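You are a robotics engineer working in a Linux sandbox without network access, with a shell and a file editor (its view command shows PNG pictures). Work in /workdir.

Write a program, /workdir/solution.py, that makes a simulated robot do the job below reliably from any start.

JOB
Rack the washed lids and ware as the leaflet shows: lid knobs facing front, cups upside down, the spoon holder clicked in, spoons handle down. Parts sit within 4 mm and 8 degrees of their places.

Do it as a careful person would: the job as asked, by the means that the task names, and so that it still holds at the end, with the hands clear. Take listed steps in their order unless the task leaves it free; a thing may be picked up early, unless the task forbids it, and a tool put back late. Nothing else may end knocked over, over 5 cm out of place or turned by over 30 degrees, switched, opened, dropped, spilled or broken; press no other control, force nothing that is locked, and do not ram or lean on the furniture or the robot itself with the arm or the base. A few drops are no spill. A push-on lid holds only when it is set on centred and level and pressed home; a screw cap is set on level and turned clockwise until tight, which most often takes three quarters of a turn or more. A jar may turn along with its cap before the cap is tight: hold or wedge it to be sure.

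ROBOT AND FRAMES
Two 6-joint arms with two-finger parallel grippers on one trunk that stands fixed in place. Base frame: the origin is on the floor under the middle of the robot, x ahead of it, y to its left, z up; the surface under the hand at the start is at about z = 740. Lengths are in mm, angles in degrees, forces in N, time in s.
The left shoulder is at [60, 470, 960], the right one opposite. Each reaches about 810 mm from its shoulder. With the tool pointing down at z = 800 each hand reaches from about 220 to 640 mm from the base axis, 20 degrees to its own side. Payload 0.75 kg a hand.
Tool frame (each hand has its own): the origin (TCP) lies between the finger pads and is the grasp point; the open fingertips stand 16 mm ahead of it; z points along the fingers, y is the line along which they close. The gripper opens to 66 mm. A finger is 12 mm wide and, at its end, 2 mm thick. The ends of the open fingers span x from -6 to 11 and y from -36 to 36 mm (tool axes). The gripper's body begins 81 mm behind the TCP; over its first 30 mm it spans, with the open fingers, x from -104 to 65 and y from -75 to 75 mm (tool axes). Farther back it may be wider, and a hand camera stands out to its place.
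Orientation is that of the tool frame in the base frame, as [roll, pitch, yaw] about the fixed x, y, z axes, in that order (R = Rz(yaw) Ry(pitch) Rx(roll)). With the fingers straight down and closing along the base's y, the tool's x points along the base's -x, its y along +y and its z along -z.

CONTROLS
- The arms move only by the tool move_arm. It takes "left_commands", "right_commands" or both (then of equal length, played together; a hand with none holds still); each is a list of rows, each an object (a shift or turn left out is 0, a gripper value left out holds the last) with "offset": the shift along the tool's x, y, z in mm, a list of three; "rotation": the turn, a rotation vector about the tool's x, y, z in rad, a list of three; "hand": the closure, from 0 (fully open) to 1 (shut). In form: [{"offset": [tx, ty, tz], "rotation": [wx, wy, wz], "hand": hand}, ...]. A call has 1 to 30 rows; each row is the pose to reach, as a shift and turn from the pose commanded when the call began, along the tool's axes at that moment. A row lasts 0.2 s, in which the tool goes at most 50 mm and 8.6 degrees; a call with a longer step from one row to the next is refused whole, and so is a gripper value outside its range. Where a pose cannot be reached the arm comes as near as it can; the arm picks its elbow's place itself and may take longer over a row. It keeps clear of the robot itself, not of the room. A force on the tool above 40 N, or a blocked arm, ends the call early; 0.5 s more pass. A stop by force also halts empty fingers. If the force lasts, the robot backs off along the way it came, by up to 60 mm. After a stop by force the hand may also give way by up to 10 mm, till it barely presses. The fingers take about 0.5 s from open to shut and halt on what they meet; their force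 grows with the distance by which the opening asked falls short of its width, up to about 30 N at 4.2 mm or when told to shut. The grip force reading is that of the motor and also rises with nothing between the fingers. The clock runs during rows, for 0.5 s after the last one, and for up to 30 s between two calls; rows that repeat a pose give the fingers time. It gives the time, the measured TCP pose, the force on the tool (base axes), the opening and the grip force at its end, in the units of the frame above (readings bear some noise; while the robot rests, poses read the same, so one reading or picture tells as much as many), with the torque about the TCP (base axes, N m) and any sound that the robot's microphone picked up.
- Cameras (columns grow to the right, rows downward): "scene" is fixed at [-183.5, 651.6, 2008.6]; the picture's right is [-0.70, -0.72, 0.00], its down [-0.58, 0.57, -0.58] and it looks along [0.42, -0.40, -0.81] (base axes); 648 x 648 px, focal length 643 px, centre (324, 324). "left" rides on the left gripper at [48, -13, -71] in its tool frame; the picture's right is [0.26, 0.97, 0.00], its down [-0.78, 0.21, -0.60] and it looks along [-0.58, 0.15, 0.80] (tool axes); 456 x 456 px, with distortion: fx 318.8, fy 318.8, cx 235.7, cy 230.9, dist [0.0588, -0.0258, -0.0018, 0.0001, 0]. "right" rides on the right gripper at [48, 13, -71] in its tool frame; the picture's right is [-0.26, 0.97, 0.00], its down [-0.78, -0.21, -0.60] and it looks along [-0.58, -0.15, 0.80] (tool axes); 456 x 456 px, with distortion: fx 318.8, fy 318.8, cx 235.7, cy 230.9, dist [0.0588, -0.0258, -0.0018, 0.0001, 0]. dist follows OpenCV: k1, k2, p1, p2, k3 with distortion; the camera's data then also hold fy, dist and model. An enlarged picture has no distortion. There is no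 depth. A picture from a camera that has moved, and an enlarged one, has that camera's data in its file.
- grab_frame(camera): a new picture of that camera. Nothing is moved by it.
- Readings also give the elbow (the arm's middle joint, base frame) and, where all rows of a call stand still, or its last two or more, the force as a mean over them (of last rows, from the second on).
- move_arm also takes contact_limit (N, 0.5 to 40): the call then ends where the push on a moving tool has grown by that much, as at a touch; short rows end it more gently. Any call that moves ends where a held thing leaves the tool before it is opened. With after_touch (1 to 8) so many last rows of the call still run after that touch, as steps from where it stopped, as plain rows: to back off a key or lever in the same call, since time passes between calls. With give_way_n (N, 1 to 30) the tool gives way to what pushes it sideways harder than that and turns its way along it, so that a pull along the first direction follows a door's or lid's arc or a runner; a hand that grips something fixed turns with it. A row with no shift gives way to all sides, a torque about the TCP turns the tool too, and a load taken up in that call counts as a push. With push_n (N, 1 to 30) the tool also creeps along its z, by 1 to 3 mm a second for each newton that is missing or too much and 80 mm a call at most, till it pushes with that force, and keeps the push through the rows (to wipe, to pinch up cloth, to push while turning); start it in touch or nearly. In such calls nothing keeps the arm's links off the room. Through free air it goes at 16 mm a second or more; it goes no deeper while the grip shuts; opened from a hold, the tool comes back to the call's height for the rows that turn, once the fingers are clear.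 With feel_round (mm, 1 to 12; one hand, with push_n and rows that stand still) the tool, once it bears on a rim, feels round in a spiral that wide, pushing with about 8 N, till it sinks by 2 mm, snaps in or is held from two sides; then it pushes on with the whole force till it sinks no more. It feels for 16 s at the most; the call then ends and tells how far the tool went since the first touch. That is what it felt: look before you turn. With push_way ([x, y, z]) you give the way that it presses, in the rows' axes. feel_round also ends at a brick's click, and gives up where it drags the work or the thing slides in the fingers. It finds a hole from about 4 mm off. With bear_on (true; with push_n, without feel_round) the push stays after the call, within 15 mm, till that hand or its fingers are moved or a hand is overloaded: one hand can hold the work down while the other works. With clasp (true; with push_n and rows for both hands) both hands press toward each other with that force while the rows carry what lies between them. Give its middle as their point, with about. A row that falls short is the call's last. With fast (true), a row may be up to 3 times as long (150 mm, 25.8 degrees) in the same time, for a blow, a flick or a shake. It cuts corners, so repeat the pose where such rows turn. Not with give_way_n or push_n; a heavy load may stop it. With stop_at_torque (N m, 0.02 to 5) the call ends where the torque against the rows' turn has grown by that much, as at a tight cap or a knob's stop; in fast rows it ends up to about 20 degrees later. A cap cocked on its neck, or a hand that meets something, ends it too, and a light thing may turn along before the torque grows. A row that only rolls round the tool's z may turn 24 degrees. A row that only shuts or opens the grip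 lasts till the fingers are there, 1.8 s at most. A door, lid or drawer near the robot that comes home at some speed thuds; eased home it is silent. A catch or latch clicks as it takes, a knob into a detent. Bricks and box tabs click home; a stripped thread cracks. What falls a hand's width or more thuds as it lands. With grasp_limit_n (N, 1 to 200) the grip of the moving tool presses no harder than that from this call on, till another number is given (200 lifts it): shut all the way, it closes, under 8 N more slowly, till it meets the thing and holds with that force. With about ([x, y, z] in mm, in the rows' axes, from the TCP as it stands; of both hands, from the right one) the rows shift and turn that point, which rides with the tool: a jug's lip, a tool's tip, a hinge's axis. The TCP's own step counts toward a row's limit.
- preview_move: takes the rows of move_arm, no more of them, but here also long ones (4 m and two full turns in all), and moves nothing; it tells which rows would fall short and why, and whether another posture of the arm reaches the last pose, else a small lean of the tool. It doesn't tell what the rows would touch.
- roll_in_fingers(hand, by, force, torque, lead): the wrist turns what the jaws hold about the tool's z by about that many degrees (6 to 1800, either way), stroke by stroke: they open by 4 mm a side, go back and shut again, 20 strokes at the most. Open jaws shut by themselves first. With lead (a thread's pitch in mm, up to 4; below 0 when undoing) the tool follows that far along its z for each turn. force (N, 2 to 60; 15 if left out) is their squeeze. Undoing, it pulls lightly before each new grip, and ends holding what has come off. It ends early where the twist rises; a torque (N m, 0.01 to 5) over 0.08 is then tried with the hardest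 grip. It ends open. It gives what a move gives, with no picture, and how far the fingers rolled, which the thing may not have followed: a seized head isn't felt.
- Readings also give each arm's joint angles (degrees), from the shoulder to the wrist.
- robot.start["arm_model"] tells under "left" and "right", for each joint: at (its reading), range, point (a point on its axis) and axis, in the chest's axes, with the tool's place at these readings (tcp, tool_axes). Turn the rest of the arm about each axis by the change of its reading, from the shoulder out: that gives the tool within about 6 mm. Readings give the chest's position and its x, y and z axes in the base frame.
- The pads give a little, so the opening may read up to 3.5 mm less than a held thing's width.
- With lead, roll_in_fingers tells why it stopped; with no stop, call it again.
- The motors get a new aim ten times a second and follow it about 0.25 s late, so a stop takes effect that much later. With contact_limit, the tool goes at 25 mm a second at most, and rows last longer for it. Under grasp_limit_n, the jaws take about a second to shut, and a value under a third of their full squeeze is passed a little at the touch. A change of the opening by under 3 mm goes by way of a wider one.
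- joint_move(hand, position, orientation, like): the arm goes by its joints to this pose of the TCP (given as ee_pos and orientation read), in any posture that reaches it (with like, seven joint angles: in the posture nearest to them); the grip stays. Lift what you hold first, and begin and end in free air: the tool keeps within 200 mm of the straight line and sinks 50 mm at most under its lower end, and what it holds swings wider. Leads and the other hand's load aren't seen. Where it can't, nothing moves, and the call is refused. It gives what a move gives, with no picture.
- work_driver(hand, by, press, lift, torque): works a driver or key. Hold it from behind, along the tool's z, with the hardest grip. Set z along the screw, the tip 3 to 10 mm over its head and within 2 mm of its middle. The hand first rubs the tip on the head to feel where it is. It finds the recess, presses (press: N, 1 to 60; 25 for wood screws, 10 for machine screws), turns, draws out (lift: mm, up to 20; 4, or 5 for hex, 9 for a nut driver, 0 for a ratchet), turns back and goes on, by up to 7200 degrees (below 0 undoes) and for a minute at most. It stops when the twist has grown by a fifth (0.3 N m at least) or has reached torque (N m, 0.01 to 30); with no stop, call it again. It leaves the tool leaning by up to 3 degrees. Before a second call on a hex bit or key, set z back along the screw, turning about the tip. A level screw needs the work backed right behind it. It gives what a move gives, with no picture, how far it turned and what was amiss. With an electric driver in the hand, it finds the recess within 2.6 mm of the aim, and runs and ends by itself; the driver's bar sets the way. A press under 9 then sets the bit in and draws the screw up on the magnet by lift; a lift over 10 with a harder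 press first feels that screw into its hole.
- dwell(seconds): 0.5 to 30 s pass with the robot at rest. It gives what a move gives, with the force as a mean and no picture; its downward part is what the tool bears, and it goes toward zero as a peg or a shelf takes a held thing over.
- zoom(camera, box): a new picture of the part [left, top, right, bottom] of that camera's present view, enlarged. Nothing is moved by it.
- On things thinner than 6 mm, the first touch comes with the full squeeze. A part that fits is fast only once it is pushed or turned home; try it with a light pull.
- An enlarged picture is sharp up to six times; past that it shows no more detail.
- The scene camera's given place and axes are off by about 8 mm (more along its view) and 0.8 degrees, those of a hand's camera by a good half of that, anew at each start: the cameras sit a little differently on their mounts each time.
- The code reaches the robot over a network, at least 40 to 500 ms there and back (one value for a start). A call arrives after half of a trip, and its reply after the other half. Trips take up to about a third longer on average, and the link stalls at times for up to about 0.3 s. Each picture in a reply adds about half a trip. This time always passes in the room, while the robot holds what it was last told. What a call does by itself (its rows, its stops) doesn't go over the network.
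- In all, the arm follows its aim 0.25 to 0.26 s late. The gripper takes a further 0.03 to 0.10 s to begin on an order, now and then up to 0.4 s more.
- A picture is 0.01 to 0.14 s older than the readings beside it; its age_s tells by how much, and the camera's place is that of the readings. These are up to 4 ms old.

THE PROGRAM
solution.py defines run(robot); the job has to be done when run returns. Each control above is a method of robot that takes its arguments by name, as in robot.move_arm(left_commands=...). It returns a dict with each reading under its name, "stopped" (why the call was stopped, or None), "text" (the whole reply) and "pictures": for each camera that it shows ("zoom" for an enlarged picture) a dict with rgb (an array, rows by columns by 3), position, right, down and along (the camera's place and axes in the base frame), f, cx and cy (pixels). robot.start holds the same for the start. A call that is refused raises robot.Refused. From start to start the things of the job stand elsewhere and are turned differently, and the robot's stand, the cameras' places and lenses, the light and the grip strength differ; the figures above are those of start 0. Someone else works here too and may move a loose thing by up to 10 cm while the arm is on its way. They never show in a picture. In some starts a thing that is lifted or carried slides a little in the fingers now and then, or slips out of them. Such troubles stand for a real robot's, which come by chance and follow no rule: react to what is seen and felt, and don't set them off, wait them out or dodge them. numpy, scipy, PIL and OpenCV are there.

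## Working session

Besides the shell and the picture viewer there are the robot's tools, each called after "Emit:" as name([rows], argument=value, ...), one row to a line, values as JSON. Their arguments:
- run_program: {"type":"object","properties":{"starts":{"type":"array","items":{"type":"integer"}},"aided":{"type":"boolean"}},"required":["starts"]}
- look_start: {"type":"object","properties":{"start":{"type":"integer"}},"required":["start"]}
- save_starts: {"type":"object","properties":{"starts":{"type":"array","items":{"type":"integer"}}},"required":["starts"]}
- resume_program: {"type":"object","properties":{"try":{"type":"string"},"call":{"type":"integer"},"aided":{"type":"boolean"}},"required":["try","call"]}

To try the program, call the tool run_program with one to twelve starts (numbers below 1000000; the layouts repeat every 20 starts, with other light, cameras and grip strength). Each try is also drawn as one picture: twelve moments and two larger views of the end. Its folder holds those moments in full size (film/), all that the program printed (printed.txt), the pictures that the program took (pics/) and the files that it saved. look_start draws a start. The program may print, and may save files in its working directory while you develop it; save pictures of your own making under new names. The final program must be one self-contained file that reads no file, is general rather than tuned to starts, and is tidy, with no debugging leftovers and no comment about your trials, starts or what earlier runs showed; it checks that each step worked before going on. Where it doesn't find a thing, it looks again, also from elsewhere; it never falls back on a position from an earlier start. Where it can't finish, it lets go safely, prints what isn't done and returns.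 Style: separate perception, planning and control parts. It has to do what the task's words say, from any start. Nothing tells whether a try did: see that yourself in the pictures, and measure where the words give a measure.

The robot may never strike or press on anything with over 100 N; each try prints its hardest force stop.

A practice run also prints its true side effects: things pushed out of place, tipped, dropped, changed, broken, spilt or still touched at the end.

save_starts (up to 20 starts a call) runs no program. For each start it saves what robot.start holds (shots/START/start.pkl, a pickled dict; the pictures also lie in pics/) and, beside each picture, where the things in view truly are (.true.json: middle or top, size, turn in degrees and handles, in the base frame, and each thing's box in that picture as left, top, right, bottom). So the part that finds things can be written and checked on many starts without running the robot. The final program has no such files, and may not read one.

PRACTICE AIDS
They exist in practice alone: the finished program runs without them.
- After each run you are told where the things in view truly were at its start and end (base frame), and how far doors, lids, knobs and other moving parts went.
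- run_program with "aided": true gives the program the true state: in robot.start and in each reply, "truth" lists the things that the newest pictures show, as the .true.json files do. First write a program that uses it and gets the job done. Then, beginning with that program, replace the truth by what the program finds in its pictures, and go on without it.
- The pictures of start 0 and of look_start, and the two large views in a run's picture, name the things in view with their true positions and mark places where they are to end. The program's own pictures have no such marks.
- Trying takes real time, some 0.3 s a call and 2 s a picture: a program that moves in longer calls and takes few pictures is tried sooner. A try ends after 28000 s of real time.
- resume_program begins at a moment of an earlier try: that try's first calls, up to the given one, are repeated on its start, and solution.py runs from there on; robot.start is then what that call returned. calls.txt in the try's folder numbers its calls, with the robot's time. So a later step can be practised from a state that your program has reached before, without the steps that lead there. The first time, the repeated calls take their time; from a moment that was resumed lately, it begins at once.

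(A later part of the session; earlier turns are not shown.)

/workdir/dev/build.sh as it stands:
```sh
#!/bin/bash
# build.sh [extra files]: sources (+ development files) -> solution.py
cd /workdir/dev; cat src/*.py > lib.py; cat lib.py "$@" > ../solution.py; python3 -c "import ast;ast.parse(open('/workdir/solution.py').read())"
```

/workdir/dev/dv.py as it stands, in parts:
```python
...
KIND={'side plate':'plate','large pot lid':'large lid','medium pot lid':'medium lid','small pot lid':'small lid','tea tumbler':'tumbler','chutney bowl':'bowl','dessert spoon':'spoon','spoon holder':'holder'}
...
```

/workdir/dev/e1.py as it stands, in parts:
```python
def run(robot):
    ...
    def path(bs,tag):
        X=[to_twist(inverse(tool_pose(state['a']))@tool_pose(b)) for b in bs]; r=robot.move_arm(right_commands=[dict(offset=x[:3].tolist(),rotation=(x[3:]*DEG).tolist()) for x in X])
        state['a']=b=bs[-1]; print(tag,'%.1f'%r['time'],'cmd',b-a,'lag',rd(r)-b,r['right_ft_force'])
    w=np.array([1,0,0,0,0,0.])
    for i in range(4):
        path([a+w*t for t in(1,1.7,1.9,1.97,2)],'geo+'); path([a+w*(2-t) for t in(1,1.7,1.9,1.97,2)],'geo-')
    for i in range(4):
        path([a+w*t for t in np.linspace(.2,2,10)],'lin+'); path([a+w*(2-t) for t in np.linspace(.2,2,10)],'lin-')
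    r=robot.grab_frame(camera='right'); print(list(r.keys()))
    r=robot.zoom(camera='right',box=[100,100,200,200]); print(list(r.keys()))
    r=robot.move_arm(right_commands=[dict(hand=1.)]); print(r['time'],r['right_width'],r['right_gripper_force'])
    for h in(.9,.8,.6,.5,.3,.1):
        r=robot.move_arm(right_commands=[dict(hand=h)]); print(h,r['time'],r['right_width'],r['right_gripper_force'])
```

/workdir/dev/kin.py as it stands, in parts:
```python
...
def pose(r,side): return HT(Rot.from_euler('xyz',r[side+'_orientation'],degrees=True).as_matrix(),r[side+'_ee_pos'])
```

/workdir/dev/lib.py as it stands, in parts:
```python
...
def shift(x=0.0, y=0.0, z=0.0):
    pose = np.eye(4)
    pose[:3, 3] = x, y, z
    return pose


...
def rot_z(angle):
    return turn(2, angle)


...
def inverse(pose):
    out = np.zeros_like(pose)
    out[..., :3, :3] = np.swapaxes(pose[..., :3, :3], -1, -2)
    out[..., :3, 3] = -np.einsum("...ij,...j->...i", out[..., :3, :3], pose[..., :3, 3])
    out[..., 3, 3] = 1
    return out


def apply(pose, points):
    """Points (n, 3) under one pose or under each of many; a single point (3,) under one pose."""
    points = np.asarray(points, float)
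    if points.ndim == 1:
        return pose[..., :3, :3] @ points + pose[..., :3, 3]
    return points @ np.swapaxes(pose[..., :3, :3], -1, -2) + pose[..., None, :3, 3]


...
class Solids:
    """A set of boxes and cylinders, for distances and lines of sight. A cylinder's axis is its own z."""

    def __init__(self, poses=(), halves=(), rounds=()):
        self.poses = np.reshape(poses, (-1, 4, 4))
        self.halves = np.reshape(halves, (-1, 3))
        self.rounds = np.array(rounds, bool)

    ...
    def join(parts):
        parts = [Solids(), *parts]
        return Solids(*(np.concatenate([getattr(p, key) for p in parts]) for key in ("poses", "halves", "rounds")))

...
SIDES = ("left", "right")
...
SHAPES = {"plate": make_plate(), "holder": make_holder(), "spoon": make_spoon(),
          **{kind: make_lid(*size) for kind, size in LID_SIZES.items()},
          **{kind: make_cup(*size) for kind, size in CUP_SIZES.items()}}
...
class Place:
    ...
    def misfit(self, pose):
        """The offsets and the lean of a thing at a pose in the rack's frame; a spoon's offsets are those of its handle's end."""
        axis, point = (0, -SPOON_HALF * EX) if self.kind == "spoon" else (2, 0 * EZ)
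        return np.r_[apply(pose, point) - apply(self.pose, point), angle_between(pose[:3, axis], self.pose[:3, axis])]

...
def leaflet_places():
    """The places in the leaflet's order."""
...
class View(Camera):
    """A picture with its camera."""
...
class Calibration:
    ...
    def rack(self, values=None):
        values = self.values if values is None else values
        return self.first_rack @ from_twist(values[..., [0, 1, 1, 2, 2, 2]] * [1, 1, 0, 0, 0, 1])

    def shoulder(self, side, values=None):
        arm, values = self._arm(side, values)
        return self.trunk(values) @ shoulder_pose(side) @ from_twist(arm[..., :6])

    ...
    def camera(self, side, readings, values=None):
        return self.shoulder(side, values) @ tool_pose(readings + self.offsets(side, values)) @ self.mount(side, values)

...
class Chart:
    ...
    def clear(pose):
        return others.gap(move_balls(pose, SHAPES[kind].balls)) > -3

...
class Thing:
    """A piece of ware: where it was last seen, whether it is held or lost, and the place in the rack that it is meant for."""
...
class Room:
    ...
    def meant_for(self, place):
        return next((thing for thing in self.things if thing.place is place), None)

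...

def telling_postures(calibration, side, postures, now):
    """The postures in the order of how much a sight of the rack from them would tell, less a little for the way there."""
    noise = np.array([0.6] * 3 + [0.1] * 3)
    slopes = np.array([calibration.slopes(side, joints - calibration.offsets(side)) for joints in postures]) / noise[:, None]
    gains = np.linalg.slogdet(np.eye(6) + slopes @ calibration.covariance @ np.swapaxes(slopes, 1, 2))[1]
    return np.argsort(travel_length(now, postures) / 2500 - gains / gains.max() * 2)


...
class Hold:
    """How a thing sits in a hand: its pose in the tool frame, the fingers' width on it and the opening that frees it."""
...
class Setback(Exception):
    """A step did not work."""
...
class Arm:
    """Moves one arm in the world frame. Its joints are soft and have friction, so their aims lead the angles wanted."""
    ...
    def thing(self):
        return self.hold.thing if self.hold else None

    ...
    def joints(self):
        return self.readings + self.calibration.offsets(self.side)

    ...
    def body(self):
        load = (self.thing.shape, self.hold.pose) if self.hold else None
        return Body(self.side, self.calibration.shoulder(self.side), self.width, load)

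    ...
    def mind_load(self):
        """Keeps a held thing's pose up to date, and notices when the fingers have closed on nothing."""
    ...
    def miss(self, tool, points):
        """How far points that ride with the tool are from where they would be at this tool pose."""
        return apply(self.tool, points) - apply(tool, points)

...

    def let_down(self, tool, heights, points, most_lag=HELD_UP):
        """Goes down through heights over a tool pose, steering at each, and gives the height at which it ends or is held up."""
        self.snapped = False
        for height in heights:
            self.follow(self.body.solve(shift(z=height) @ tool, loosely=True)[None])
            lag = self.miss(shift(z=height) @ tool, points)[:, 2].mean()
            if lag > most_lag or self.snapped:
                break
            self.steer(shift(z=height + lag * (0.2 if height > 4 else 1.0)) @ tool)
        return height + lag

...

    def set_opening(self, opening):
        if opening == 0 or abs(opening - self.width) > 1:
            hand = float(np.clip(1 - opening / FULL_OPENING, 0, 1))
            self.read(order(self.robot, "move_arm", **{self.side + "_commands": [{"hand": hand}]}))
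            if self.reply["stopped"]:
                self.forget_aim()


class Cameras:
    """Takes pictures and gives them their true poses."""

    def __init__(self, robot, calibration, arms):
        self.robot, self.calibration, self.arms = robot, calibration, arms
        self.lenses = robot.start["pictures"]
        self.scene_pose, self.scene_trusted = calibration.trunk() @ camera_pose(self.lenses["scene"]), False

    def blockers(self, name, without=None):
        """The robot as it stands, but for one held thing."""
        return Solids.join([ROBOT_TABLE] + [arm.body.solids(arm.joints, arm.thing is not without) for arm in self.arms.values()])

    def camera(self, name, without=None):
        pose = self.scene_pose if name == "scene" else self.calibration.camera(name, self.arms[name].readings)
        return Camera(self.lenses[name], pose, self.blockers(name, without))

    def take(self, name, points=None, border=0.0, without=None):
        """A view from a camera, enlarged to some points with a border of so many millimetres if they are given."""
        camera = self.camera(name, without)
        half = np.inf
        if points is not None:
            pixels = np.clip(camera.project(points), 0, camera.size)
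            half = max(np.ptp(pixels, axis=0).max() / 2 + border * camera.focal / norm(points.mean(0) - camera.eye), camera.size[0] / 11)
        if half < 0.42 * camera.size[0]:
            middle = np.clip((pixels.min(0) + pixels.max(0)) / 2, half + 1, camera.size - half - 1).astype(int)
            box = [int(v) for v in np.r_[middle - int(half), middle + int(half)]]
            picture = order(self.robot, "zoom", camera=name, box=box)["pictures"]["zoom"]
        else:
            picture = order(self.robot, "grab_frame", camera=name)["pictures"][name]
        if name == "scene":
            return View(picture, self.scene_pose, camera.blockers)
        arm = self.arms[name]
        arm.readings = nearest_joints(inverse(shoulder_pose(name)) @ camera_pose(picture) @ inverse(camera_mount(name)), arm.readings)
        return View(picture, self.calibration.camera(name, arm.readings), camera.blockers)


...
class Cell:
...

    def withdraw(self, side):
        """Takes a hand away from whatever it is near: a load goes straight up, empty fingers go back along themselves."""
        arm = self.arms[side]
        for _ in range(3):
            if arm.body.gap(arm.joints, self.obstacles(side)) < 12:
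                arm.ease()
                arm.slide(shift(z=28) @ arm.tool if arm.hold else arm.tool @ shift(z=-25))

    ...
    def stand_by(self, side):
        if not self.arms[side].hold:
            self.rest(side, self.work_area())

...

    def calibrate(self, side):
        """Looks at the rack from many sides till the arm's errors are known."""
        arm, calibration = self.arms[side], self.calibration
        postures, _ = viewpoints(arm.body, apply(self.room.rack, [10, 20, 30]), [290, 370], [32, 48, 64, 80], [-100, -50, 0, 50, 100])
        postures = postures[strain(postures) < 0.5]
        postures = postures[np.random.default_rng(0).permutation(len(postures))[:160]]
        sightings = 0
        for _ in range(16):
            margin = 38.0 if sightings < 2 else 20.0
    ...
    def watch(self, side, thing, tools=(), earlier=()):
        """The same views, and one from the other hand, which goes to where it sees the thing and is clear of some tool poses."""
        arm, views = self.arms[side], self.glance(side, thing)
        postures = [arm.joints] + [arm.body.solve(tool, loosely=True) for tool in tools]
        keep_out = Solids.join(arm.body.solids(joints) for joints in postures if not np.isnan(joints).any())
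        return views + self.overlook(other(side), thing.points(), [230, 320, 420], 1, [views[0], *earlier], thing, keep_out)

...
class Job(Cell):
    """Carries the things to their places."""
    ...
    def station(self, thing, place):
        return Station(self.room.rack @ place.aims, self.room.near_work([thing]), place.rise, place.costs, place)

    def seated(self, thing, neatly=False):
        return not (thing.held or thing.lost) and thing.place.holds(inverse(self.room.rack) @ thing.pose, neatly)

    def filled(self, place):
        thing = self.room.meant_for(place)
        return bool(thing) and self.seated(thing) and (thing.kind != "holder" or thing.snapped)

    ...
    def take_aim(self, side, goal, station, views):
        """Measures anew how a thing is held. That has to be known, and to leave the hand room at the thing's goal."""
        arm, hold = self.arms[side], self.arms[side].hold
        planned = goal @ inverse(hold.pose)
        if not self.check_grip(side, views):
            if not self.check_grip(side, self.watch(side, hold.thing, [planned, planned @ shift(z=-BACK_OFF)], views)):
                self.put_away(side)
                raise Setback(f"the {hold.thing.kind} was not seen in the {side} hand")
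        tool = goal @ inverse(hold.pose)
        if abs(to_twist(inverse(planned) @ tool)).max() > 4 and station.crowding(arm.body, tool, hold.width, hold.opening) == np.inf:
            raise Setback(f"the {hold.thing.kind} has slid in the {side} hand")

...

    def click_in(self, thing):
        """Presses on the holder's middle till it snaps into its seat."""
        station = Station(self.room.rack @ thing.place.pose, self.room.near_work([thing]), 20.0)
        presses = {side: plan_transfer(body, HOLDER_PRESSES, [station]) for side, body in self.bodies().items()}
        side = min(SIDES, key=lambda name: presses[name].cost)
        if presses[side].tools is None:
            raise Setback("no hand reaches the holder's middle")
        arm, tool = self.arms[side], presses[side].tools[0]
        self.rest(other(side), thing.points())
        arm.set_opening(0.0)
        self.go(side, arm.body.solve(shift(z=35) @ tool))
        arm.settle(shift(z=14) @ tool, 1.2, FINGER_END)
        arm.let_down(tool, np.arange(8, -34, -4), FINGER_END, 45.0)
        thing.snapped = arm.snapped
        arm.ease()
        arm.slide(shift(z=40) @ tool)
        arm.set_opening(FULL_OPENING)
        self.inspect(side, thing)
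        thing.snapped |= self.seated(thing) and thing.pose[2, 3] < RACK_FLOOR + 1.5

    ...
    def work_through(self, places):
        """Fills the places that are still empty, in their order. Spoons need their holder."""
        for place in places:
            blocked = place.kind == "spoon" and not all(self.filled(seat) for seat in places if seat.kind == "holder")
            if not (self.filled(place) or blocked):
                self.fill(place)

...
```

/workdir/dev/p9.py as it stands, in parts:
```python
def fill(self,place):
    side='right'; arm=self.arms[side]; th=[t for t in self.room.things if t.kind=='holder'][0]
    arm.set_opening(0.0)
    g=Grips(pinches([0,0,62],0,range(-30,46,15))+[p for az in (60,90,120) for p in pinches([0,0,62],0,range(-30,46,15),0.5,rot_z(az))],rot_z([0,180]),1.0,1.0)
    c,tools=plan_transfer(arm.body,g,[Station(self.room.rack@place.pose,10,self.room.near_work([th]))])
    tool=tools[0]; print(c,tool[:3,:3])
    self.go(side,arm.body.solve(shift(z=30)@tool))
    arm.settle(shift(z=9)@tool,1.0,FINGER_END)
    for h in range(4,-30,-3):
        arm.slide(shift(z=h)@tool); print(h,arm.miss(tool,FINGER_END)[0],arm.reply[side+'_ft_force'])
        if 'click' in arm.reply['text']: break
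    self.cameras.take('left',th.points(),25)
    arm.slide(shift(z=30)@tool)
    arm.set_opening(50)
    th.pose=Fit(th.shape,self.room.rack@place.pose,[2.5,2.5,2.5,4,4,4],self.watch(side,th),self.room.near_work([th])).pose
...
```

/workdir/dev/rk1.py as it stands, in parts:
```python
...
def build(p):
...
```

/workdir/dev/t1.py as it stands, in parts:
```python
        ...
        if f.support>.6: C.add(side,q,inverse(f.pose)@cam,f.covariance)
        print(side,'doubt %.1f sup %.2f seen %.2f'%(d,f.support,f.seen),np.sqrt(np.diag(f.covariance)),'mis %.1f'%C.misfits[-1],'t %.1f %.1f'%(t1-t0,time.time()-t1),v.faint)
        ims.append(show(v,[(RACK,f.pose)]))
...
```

View /tmp/a.png

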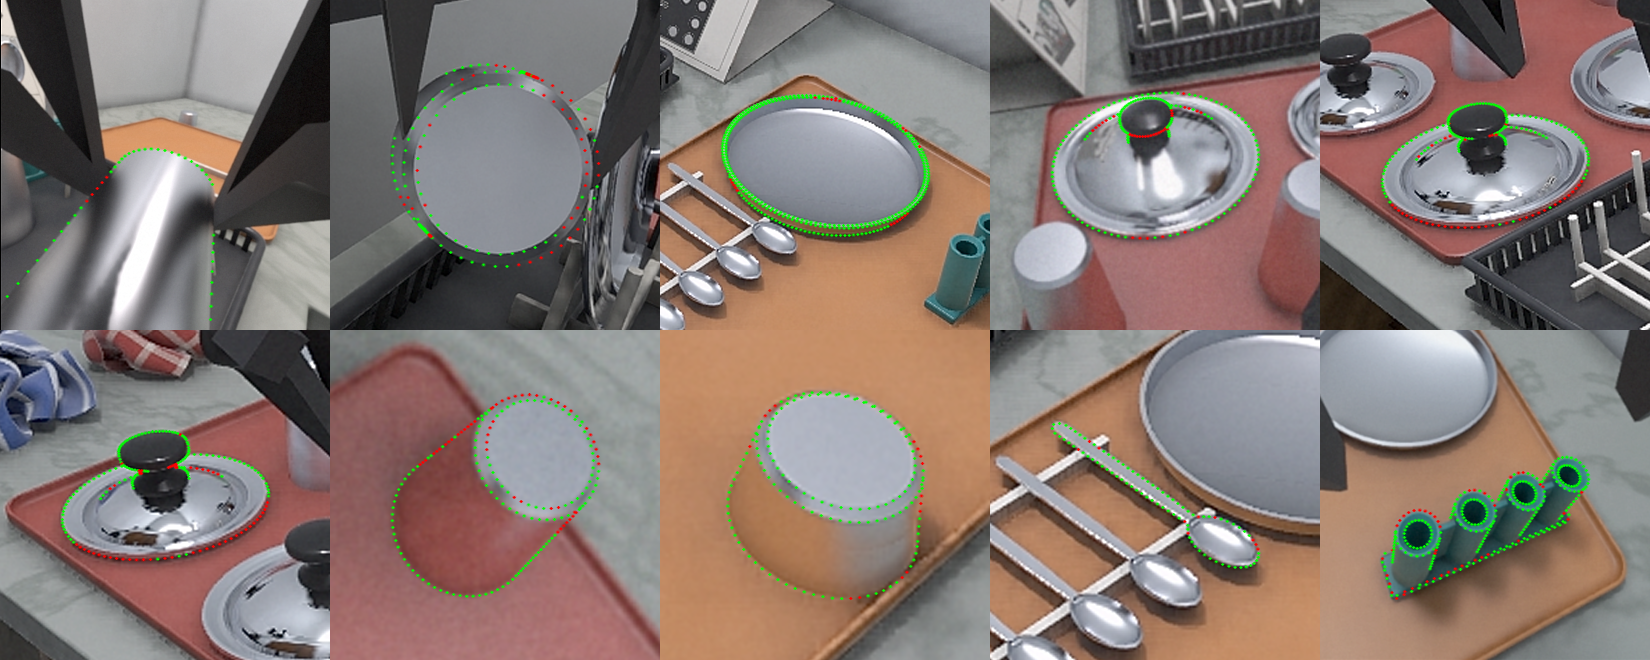

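```bash
cd /workdir/dev; cp dbg.py dbg_old.py; cat > dbg.py <<'E'

import pickle, time, traceback, base64, zlib, builtins, sys
_LOGF=open('trace.txt','w')
def trace(*a): builtins.print(*a,file=_LOGF,flush=True)
def print(*a): builtins.print(STEP[0],*a); trace('PRINT call',CALLS[0],*a)
np.set_printoptions(precision=1,suppress=True,linewidth=220)
LOG=[]; VIEWS=[]; QUIET=[True]; CALLS=[0]; CHECK={}; MOVES=[]; TRUTH=[]; SERVO=[]; STEP=['prep']; JOB=[]; LASTPIC=[None]; NOW=[0]; PLACES=leaflet_places(); GOES=[]
def vid(view): return view.id
def wrap(cls,name):
    def deco(f):
        old=getattr(cls,name); setattr(cls,name,lambda *a,**k:f(old,*a,**k))
    return deco
@wrap(Cameras,'take')
def _(old,self,name,*a,**k):
    v=old(self,name,*a,**k); v.id=len(VIEWS)
    VIEWS.append(dict(name=name,file=LASTPIC[0],call=CALLS[0],pic=dict(f=v.focal,cx=v.centre[0]+.5,cy=v.centre[1]+.5,dist=v.lens),pose=v.pose,blockers=(v.blockers.poses,v.blockers.halves,v.blockers.rounds))); return v
_OTH={}
def others_id(o):
    key=(o.poses.tobytes(),o.halves.tobytes())
    return _OTH.setdefault(hash(key),(o.poses,o.halves,o.rounds))
@wrap(Fit,'__init__')
def _(old,self,shape,guess,spread,views,others=Solids(),pivot=None,search=True,**k):
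    old(self,shape,guess,spread,views,others,pivot,search,**k)
    kind=[k for k,s in SHAPES.items() if s is shape]; kind=kind[0] if kind else 'rack'; by=sys._getframe(2).f_code.co_name; by2=sys._getframe(3).f_code.co_name
    if search or kind=='rack' or by2=='is_gone' and self.seen>.6 and self.support<.7:
        LOG.append(dict(kind=kind,guess=guess,spread=spread,views=[vid(v) for v in views],others=others_id(others),pivot=pivot,search=search,pose=self.pose,support=self.support,supports=self.supports,seen=self.seen,call=CALLS[0],by=by2,score=self.score))
        trace('  fit#%d'%(len(LOG)-1),'c%d'%CALLS[0],by2,kind,LOG[-1]['views'],'sup %.2f'%self.support,{k:int(100*v) for k,v in self.supports.items()},'seen %.1f'%self.seen,'tw',self.twist)
@wrap(Arm,'settle')
def _(old,self,tool,tol=1.0,points=np.zeros((1,3)),*a,**k):
    n=CALLS[0]; m0=self.miss(tool,points).mean(0); r=old(self,tool,tol,points,*a,**k); trace('  settle',m0,'->',self.miss(tool,points).mean(0),'%d calls'%(CALLS[0]-n)); return r
@wrap(Arm,'let_down')
def _(old,self,tool,heights,points,*a,**k):
    out=[]; sl=self.follow
    def slide(path):
        sl(path); t=self.body.tool(path[-1]); m=self.miss(t,points).mean(0); out.append('%.0f:(%.1f %.1f %.1f|%.0f)'%(t[2,3]-tool[2,3],*m,self.reply[self.side+'_ft_force'][2]))
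    self.follow=slide
    try: r=old(self,tool,heights,points,*a,**k)
    finally: del self.follow; trace('  down c%d'%CALLS[0],' '.join(out))
    return r
@wrap(Arm,'set_opening')
def _(old,self,o,**k):
    old(self,o,**k)
    if o==0: trace('  shut c%d %s: width %.1f force %.1f'%(CALLS[0],self.side,self.width,self.reply[self.side+'_gripper_force']),'az %.0f el %.0f'%(math.degrees(math.atan2(self.tool[1,2],self.tool[0,2])),math.degrees(math.asin(-self.tool[2,2]))),self.joints.round())
@wrap(Arm,'follow')
def _(old,self,path):
    j0=self.joints.copy()
    try: old(self,path)
    finally: SERVO.append(dict(call=CALLS[0],side=self.side,j0=j0,goal=path[-1],j1=self.joints.copy(),path=np.float32(path),n=len(path),width=self.width,held=(self.thing.kind,self.hold.pose) if self.thing else None))
for _n in ('seek','put_away','click_in','let_go','review','survey','calibrate','withdraw'):
    def _mk(n):
        @wrap(Job,n)
        def _(old,self,*a,**k):
            trace(' >',n,*[x for x in a if isinstance(x,str)],'c%d'%CALLS[0]); return old(self,*a,**k)
    _mk(_n)
@wrap(Job,'carry')
def _(old,self,side,station):
    trace(' > carry',side,'to',station.place.name if station.place else ('air' if station.taker else 'spot'),station.poses[0][:3,3],'c%d'%CALLS[0]); return old(self,side,station)
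@wrap(Job,'recover')
def _(old,self,trouble):
    trace(''.join(traceback.format_list([f for f in traceback.extract_tb(trouble.__traceback__) if f.name not in('_','<lambda>')][-3:])) if not isinstance(trouble,Setback) else '  in '+' '.join(f.name for f in traceback.extract_tb(trouble.__traceback__) if f.name not in('_','<lambda>'))); old(self,trouble)
class Proxy:
    def __init__(self,robot): self.robot=robot; self.start=robot.start; self.Refused=robot.Refused
    def __getattr__(self,name):
        def call(**k):
            r=getattr(self.robot,name)(**k); CALLS[0]+=1; t=r['text']; NOW[0]=r.get('time',NOW[0])
            MOVES.append((CALLS[0],name,list(k),{a:b for a,b in r.items() if a not in('pictures','truth','text')}))
            extra=[l for l in t.split('\n') if not l.startswith(('left_','right_','time','chest','left joints','right joints')) and l.strip() and name not in('zoom','grab_frame')]
            if name in('zoom','grab_frame'):
                LASTPIC[0]='%03d_%s.png'%(CALLS[0],'zoom' if name=='zoom' else k['camera'])
                if 'truth' in r: TRUTH.append((CALLS[0],r['truth']))
            if r.get('stopped') or any(w in t.lower() for w in ('heard','leant','reach')): trace('  !! call',CALLS[0],name,' / '.join(extra)[:200])
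            return r
        return call
def snapshot(job):
    A={s:dict({k:v for k,v in a.__dict__.items() if k not in('robot','calibration','hold','reply')},hold=dict(a.hold.__dict__,thing=job.room.things.index(a.thing)) if a.hold else None) for s,a in job.arms.items()}
    return zlib.compress(pickle.dumps(dict(call=CALLS[0],cal=job.calibration.__dict__,arms=A,scene=(job.cameras.scene_pose,job.cameras.scene_trusted),lenses={n:dict(p,rgb=np.zeros(np.shape(p['rgb']),np.uint8)) for n,p in job.cameras.lenses.items()},
        room={k:v for k,v in job.room.__dict__.items() if k!='things'},things=[(t.kind,{k:v for k,v in t.__dict__.items() if k not in('shape','place')},t.place.name if t.place else None) for t in job.room.things])))
def restore(robot,blob):
    d=pickle.loads(zlib.decompress(base64.b64decode(blob))); robot.start=dict(robot.start,pictures=d['lenses']); job=Job(robot); CALLS[0]=d['call']
    job.calibration.__dict__.update(d['cal']); job.room.__dict__.update(d['room']); job.cameras.scene_pose,job.cameras.scene_trusted=d['scene']
    for kind,dd,pl in d['things']:
        t=Thing(kind,dd['pose']); t.__dict__.update(dd); t.place=next((p for p in PLACES if p.name==pl),None); job.room.things.append(t)
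    for s,a in job.arms.items():
        e=d['arms'][s]; h=e.pop('hold',None); a.__dict__.update(e)
        if h: a.hold=Hold(**dict(h,thing=job.room.things[h['thing']]))
    return job
def dump():
    job=JOB[0]; pickle.dump(dict(views=VIEWS,fits=LOG,check=CHECK,moves=MOVES,truth=TRUTH,servo=SERVO,rack=job.room.rack,things=[(t.kind,t.pose,t.place.name if t.place else None) for t in job.room.things],shoulders={s:job.calibration.shoulder(s) for s in SIDES}),open('log.pkl','wb'))
@wrap(Job,'__init__')
def _(old,self,robot): old(self,robot); JOB[:]=[self]
@wrap(Job,'fill')
def _(old,self,place):
    i=[p.name for p in PLACES].index(place.name); STEP[0]='[%d]'%i; CHECK[i if i not in CHECK else i+100]=snapshot(self); dump(); trace('STEP',i,place.kind,'call',CALLS[0],'t %.0f cpu %.0f'%(NOW[0],time.process_time()))
    old(self,place); t=self.room.meant_for(place)
    if t:
        P=inverse(self.room.rack)@t.pose
        trace('  RESULT',i,place.name,'OK' if self.filled(place) else 'FAIL',place.misfit(P),'yaw %.0f'%math.degrees(math.atan2(-P[1,2],-P[0,2])) if place.kind=='spoon' else '')
_run=run
def run(robot):
    t0=time.time()
    try: _run(Proxy(robot))
    except Exception: print(traceback.format_exc()[-700:])
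    print('calls %d t %.0f cpu %.0f real %.0f'%(CALLS[0],NOW[0],time.process_time(),time.time()-t0)); dump()
E
cat >> dv.py <<'E'
def load(run):
    f=glob.glob('/workdir/runs/%s*/log.pkl'%run)[0]; L=pickle.load(open(f,'rb')); L['start']=int(f.split('start')[1].split('/')[0].split('_')[0]); L['dir']=f[:-7]
    for v in L['views']: v['dir']=L['dir']
    return L
def mkview(v):
    pic=v['pic'] if 'rgb' in v['pic'] else dict(v['pic'],rgb=np.array(Image.open(v['dir']+'pics/'+v['file']).convert('RGB')))
    return View(pic,v['pose'],Solids(*v['blockers']))
E
cat > mk.py <<'E'
"""mk.py: dev build; mk.py RUN KEY [extra.py]: build that resumes from a checkpoint"""
import sys,pickle,glob,base64,zlib,subprocess
extra=[a for a in sys.argv if a.endswith('.py')][1:]; A=[a for a in sys.argv if not a.endswith('.py')]
txt=''
if A:
    f=glob.glob('/workdir/runs/%s*/log.pkl'%A[0])[0]; b=pickle.load(open(f,'rb'))['check'][int(A[1])]
    print('try',f.split('/')[-2],'call',pickle.loads(zlib.decompress(b))['call'])
    txt='\ndef _run(robot):\n    job=restore(robot,%r); job.work_through(PLACES[:%s])\n'%(base64.b64encode(b).decode(),A[2] if len(A)>2 else 14)
open('/tmp/run.py','w').write(txt)
subprocess.run(['./build.sh','dbg.py',*extra,'/tmp/run.py'],cwd='/workdir/dev')
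E
cat > sim.py <<'E'
"""Dry run of the job logic: ideal kinematic robot, perception replaced by the truth (no physics)."""
from dv import *
import lib, traceback
start=int(sys.argv[1]); S=pickle.load(open('/workdir/shots/%d/start.pkl'%start,'rb'))
T={}
for n in ('scene','left','right'):
    for t in json.load(open('/workdir/shots/%d/pics/000_%s.true.json'%(start,n)))['things']: T[(t['name'],tuple(t['centre']))]=t
r=[t for t in T.values() if t['name']=='draining rack'][0]; R=shift(r['centre'][0],r['centre'][1])@rot_z(r['yaw']+90)
things=[(KIND[t['name']],shift(t['centre'][0],t['centre'][1],t['foot_top_z'][0]-740 if KIND[t['name']]!='spoon' else t['centre'][2]-740)@rot_z(t['yaw'])) for t in T.values() if t['name'] in KIND]
class Rob:
    start=S
    class Refused(Exception): pass
rows=[0]; pics=[0]
def play(self,aims): rows[0]+=len(aims)+2.5; self.aim=aims[-1]; self.mind_load()
def follow(self,path):
    if np.isnan(path).any(): raise Setback('cannot reach')
    rows[0]+=len(path)+2.5; self.readings=path[-1]; self.mind_load()
Arm.follow=follow; Arm.take_command=lambda self:None; Arm.pause=lambda self:None
def set_opening(self,o): self.width=o if o else W[0]
W=[0]; Arm.set_opening=set_opening
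ap=Job.approach
def approach(self,*a):
    tool,grip=ap(self,*a); W[0]=grip.width-1; return tool,grip
Job.approach=approach
def take(self,name,points=None,border=0,without=None):
    pics[0]+=1; c=self.camera(name,without); return c
Cameras.take=take
def prepare(self):
    self.calibration.first_rack=self.room.rack=R; self.cameras.scene_trusted=True
    for s in SIDES: self.stand_by(s)
    self.room.things=[Thing(k,p) for k,p in things]; self.room.surveyed=True
Job.prepare=prepare; Job.sight=lambda *a:True; lib.is_gone=lambda *a:False; Job.check_grip=lambda *a:True; Job.survey=lambda *a:None
def inspect(self,side,thing):
    self.watch(side,thing)
    if thing.kind=='holder': thing.pose=self.room.rack@thing.place.pose
    if 'lid' in thing.kind and self.seated(thing): thing.pose=shift(*apply(thing.pose,[0,0,0]))@thing.pose@shift(*-apply(thing.pose,[0,0,0])*0)@np.eye(4) if 0 else thing.pose
Job.inspect=inspect; Job.review=lambda s:None; Job.seek=lambda s,t:setattr(t,'lost',False) or True
ld=Arm.let_down
pp=lib.plan_path; M=[]
def plan_path(body,s,g,o,m):
    t=time.time(); r=pp(body,s,g,o,m)
    if r is None: M.append('%.0f(%.0fs)'%(m,time.time()-t))
    return r
lib.plan_path=plan_path
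fl=Job.fill
def fill(self,place):
    t=time.time(); M.clear(); legs.clear(); fl(self,place); out.append('%s:%s%s'%(place.kind[:2],''.join(legs),' '+','.join(M) if M else ''))
legs=[]; out=[]; ca=Job.carry
def carry(self,side,st): legs.append(side[0].upper()+('' if st.place else '^' if st.taker else '.')); return ca(self,side,st)
Job.carry=carry; Job.fill=fill
t=time.time(); run(Rob); print(start,len(things),' '.join(out),'| rows %d pics %d cpu %.0f'%(rows[0],pics[0],time.time()-t))
E
./build.sh; (timeout 500 python3 sim.py 2 2>&1 | tail -12) & (timeout 500 python3 sim.py 3 2>&1 | tail -12); wait
```

```text
All the ware is in the rack.
3 14 pl:R la:L me:L sm:L ho:R sp:R sp:R sp:R sp:R tu:L.R tu:L.R tu:L.R bo:R bo:R | rows 4242 pics 208 cpu 20
All the ware is in the rack.
2 14 pl:R^L la:L me:L sm:L ho:R sp:R sp:R sp:R sp:R tu:L.R tu:L.R tu:L bo:R bo:R | rows 3994 pics 203 cpu 25
```

```bash
cd /workdir/dev; export OMP_NUM_THREADS=1 OPENBLAS_NUM_THREADS=1; seq 0 19 | grep -vxE "2|3" | timeout 570 xargs -P2 -I{} sh -c 'python3 sim.py {} 2>&1 | grep -v "^All the" | tail -4 | cut -c1-220'
```

```text
0 14 pl:R la:L me:L sm:L ho:R sp:R sp:R sp:R sp:R tu:L tu:L tu:L bo:R bo:R | rows 3449 pics 177 cpu 20
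1 14 pl:R la:L me:L sm:L 28(2s) ho:R sp:R sp:R sp:R sp:R tu:L.R tu:L.R tu:L bo:R bo:R | rows 3940 pics 208 cpu 23
5 14 pl:R la:L me:L sm:L ho:R sp:R sp:R sp:R sp:R tu:L.R tu:L.R tu:L bo:R bo:R | rows 3908 pics 195 cpu 20
4 14 pl:R la:L me:L sm:L 28(2s) ho:R sp:R sp:R sp:R sp:R tu:L.R tu:L.R tu:L bo:R bo:R | rows 3868 pics 200 cpu 24
6 14 pl:R la:L me:L sm:L ho:R sp:R sp:R sp:R sp:R tu:L tu:L tu:L bo:R bo:R | rows 3446 pics 176 cpu 19
7 14 pl:R la:L me:L sm:L ho:R sp:R sp:R sp:R sp:R tu:L.R tu:L.R tu:L bo:R bo:R | rows 4017 pics 198 cpu 25
8 14 pl:R la:L me:L sm:L 28(2s) ho:R sp:R sp:R sp:R sp:R tu:L.R tu:L.R tu:L bo:R bo:R | rows 4061 pics 202 cpu 21
9 14 pl:R^L la:L me:L sm:L 28(2s) ho:R sp:R sp:R sp:R sp:R tu:L tu:L.R tu:L bo:R bo:R | rows 3984 pics 194 cpu 20
10 14 pl:R la:L me:L sm:L ho:R sp:R sp:R sp:R sp:R tu:L tu:L.R tu:L bo:R bo:R | rows 3830 pics 188 cpu 18
11 14 pl:R la:L me:L sm:L ho:R sp:R sp:R sp:R sp:R tu:L.R tu:L.R tu:L.R bo:R bo:R | rows 4449 pics 205 cpu 22
12 14 pl:R la:L me:L sm:L ho:R sp:R sp:R sp:R sp:R tu:L tu:L.R tu:L bo:R bo:R | rows 3800 pics 190 cpu 19
13 14 pl:R la:L me:L sm:L ho:R sp:R sp:R sp:R sp:R tu:L.R tu:L.R tu:L.R bo:R bo:R | rows 3989 pics 199 cpu 18
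14 14 pl:R la:L me:L sm:L ho:R sp:R sp:R sp:R sp:R tu:L.R tu:L.R tu:L bo:R bo:R | rows 3855 pics 196 cpu 25
15 14 pl:R la:L me:R sm:L ho:R sp:R sp:R sp:R sp:R tu:L.R tu:L.R tu:L.R bo:R bo:R | rows 4395 pics 217 cpu 18
16 14 pl:R la:L me:L sm:L ho:R sp:R sp:R sp:R sp:R tu:L.R tu:L.R tu:L.R bo:R bo:R | rows 4134 pics 210 cpu 19
17 14 pl:R la:L me:L sm:L ho:R sp:R sp:R sp:R sp:R tu:L tu:L tu:L bo:R bo:R | rows 3624 pics 178 cpu 21
18 14 pl:R la:L me:L sm:L 28(2s) ho:R sp:R sp:R sp:R sp:R tu:L.R tu:L.R tu:L.R bo:R bo:R | rows 4013 pics 211 cpu 18
19 14 pl:R la:L me:L sm:L ho:R sp:R sp:R sp:R sp:R tu:L.R tu:L.R tu:L.R bo:R bo:R | rows 3939 pics 212 cpu 16
```

```bash
cd /workdir/dev; python3 mk.py; tail -5 ../solution.py
```

```text
def run(robot):
    t0=time.time()
    try: _run(Proxy(robot))
    except Exception: print(traceback.format_exc()[-700:])
    print('calls %d t %.0f cpu %.0f real %.0f'%(CALLS[0],NOW[0],time.process_time(),time.time()-t0)); dump()
```

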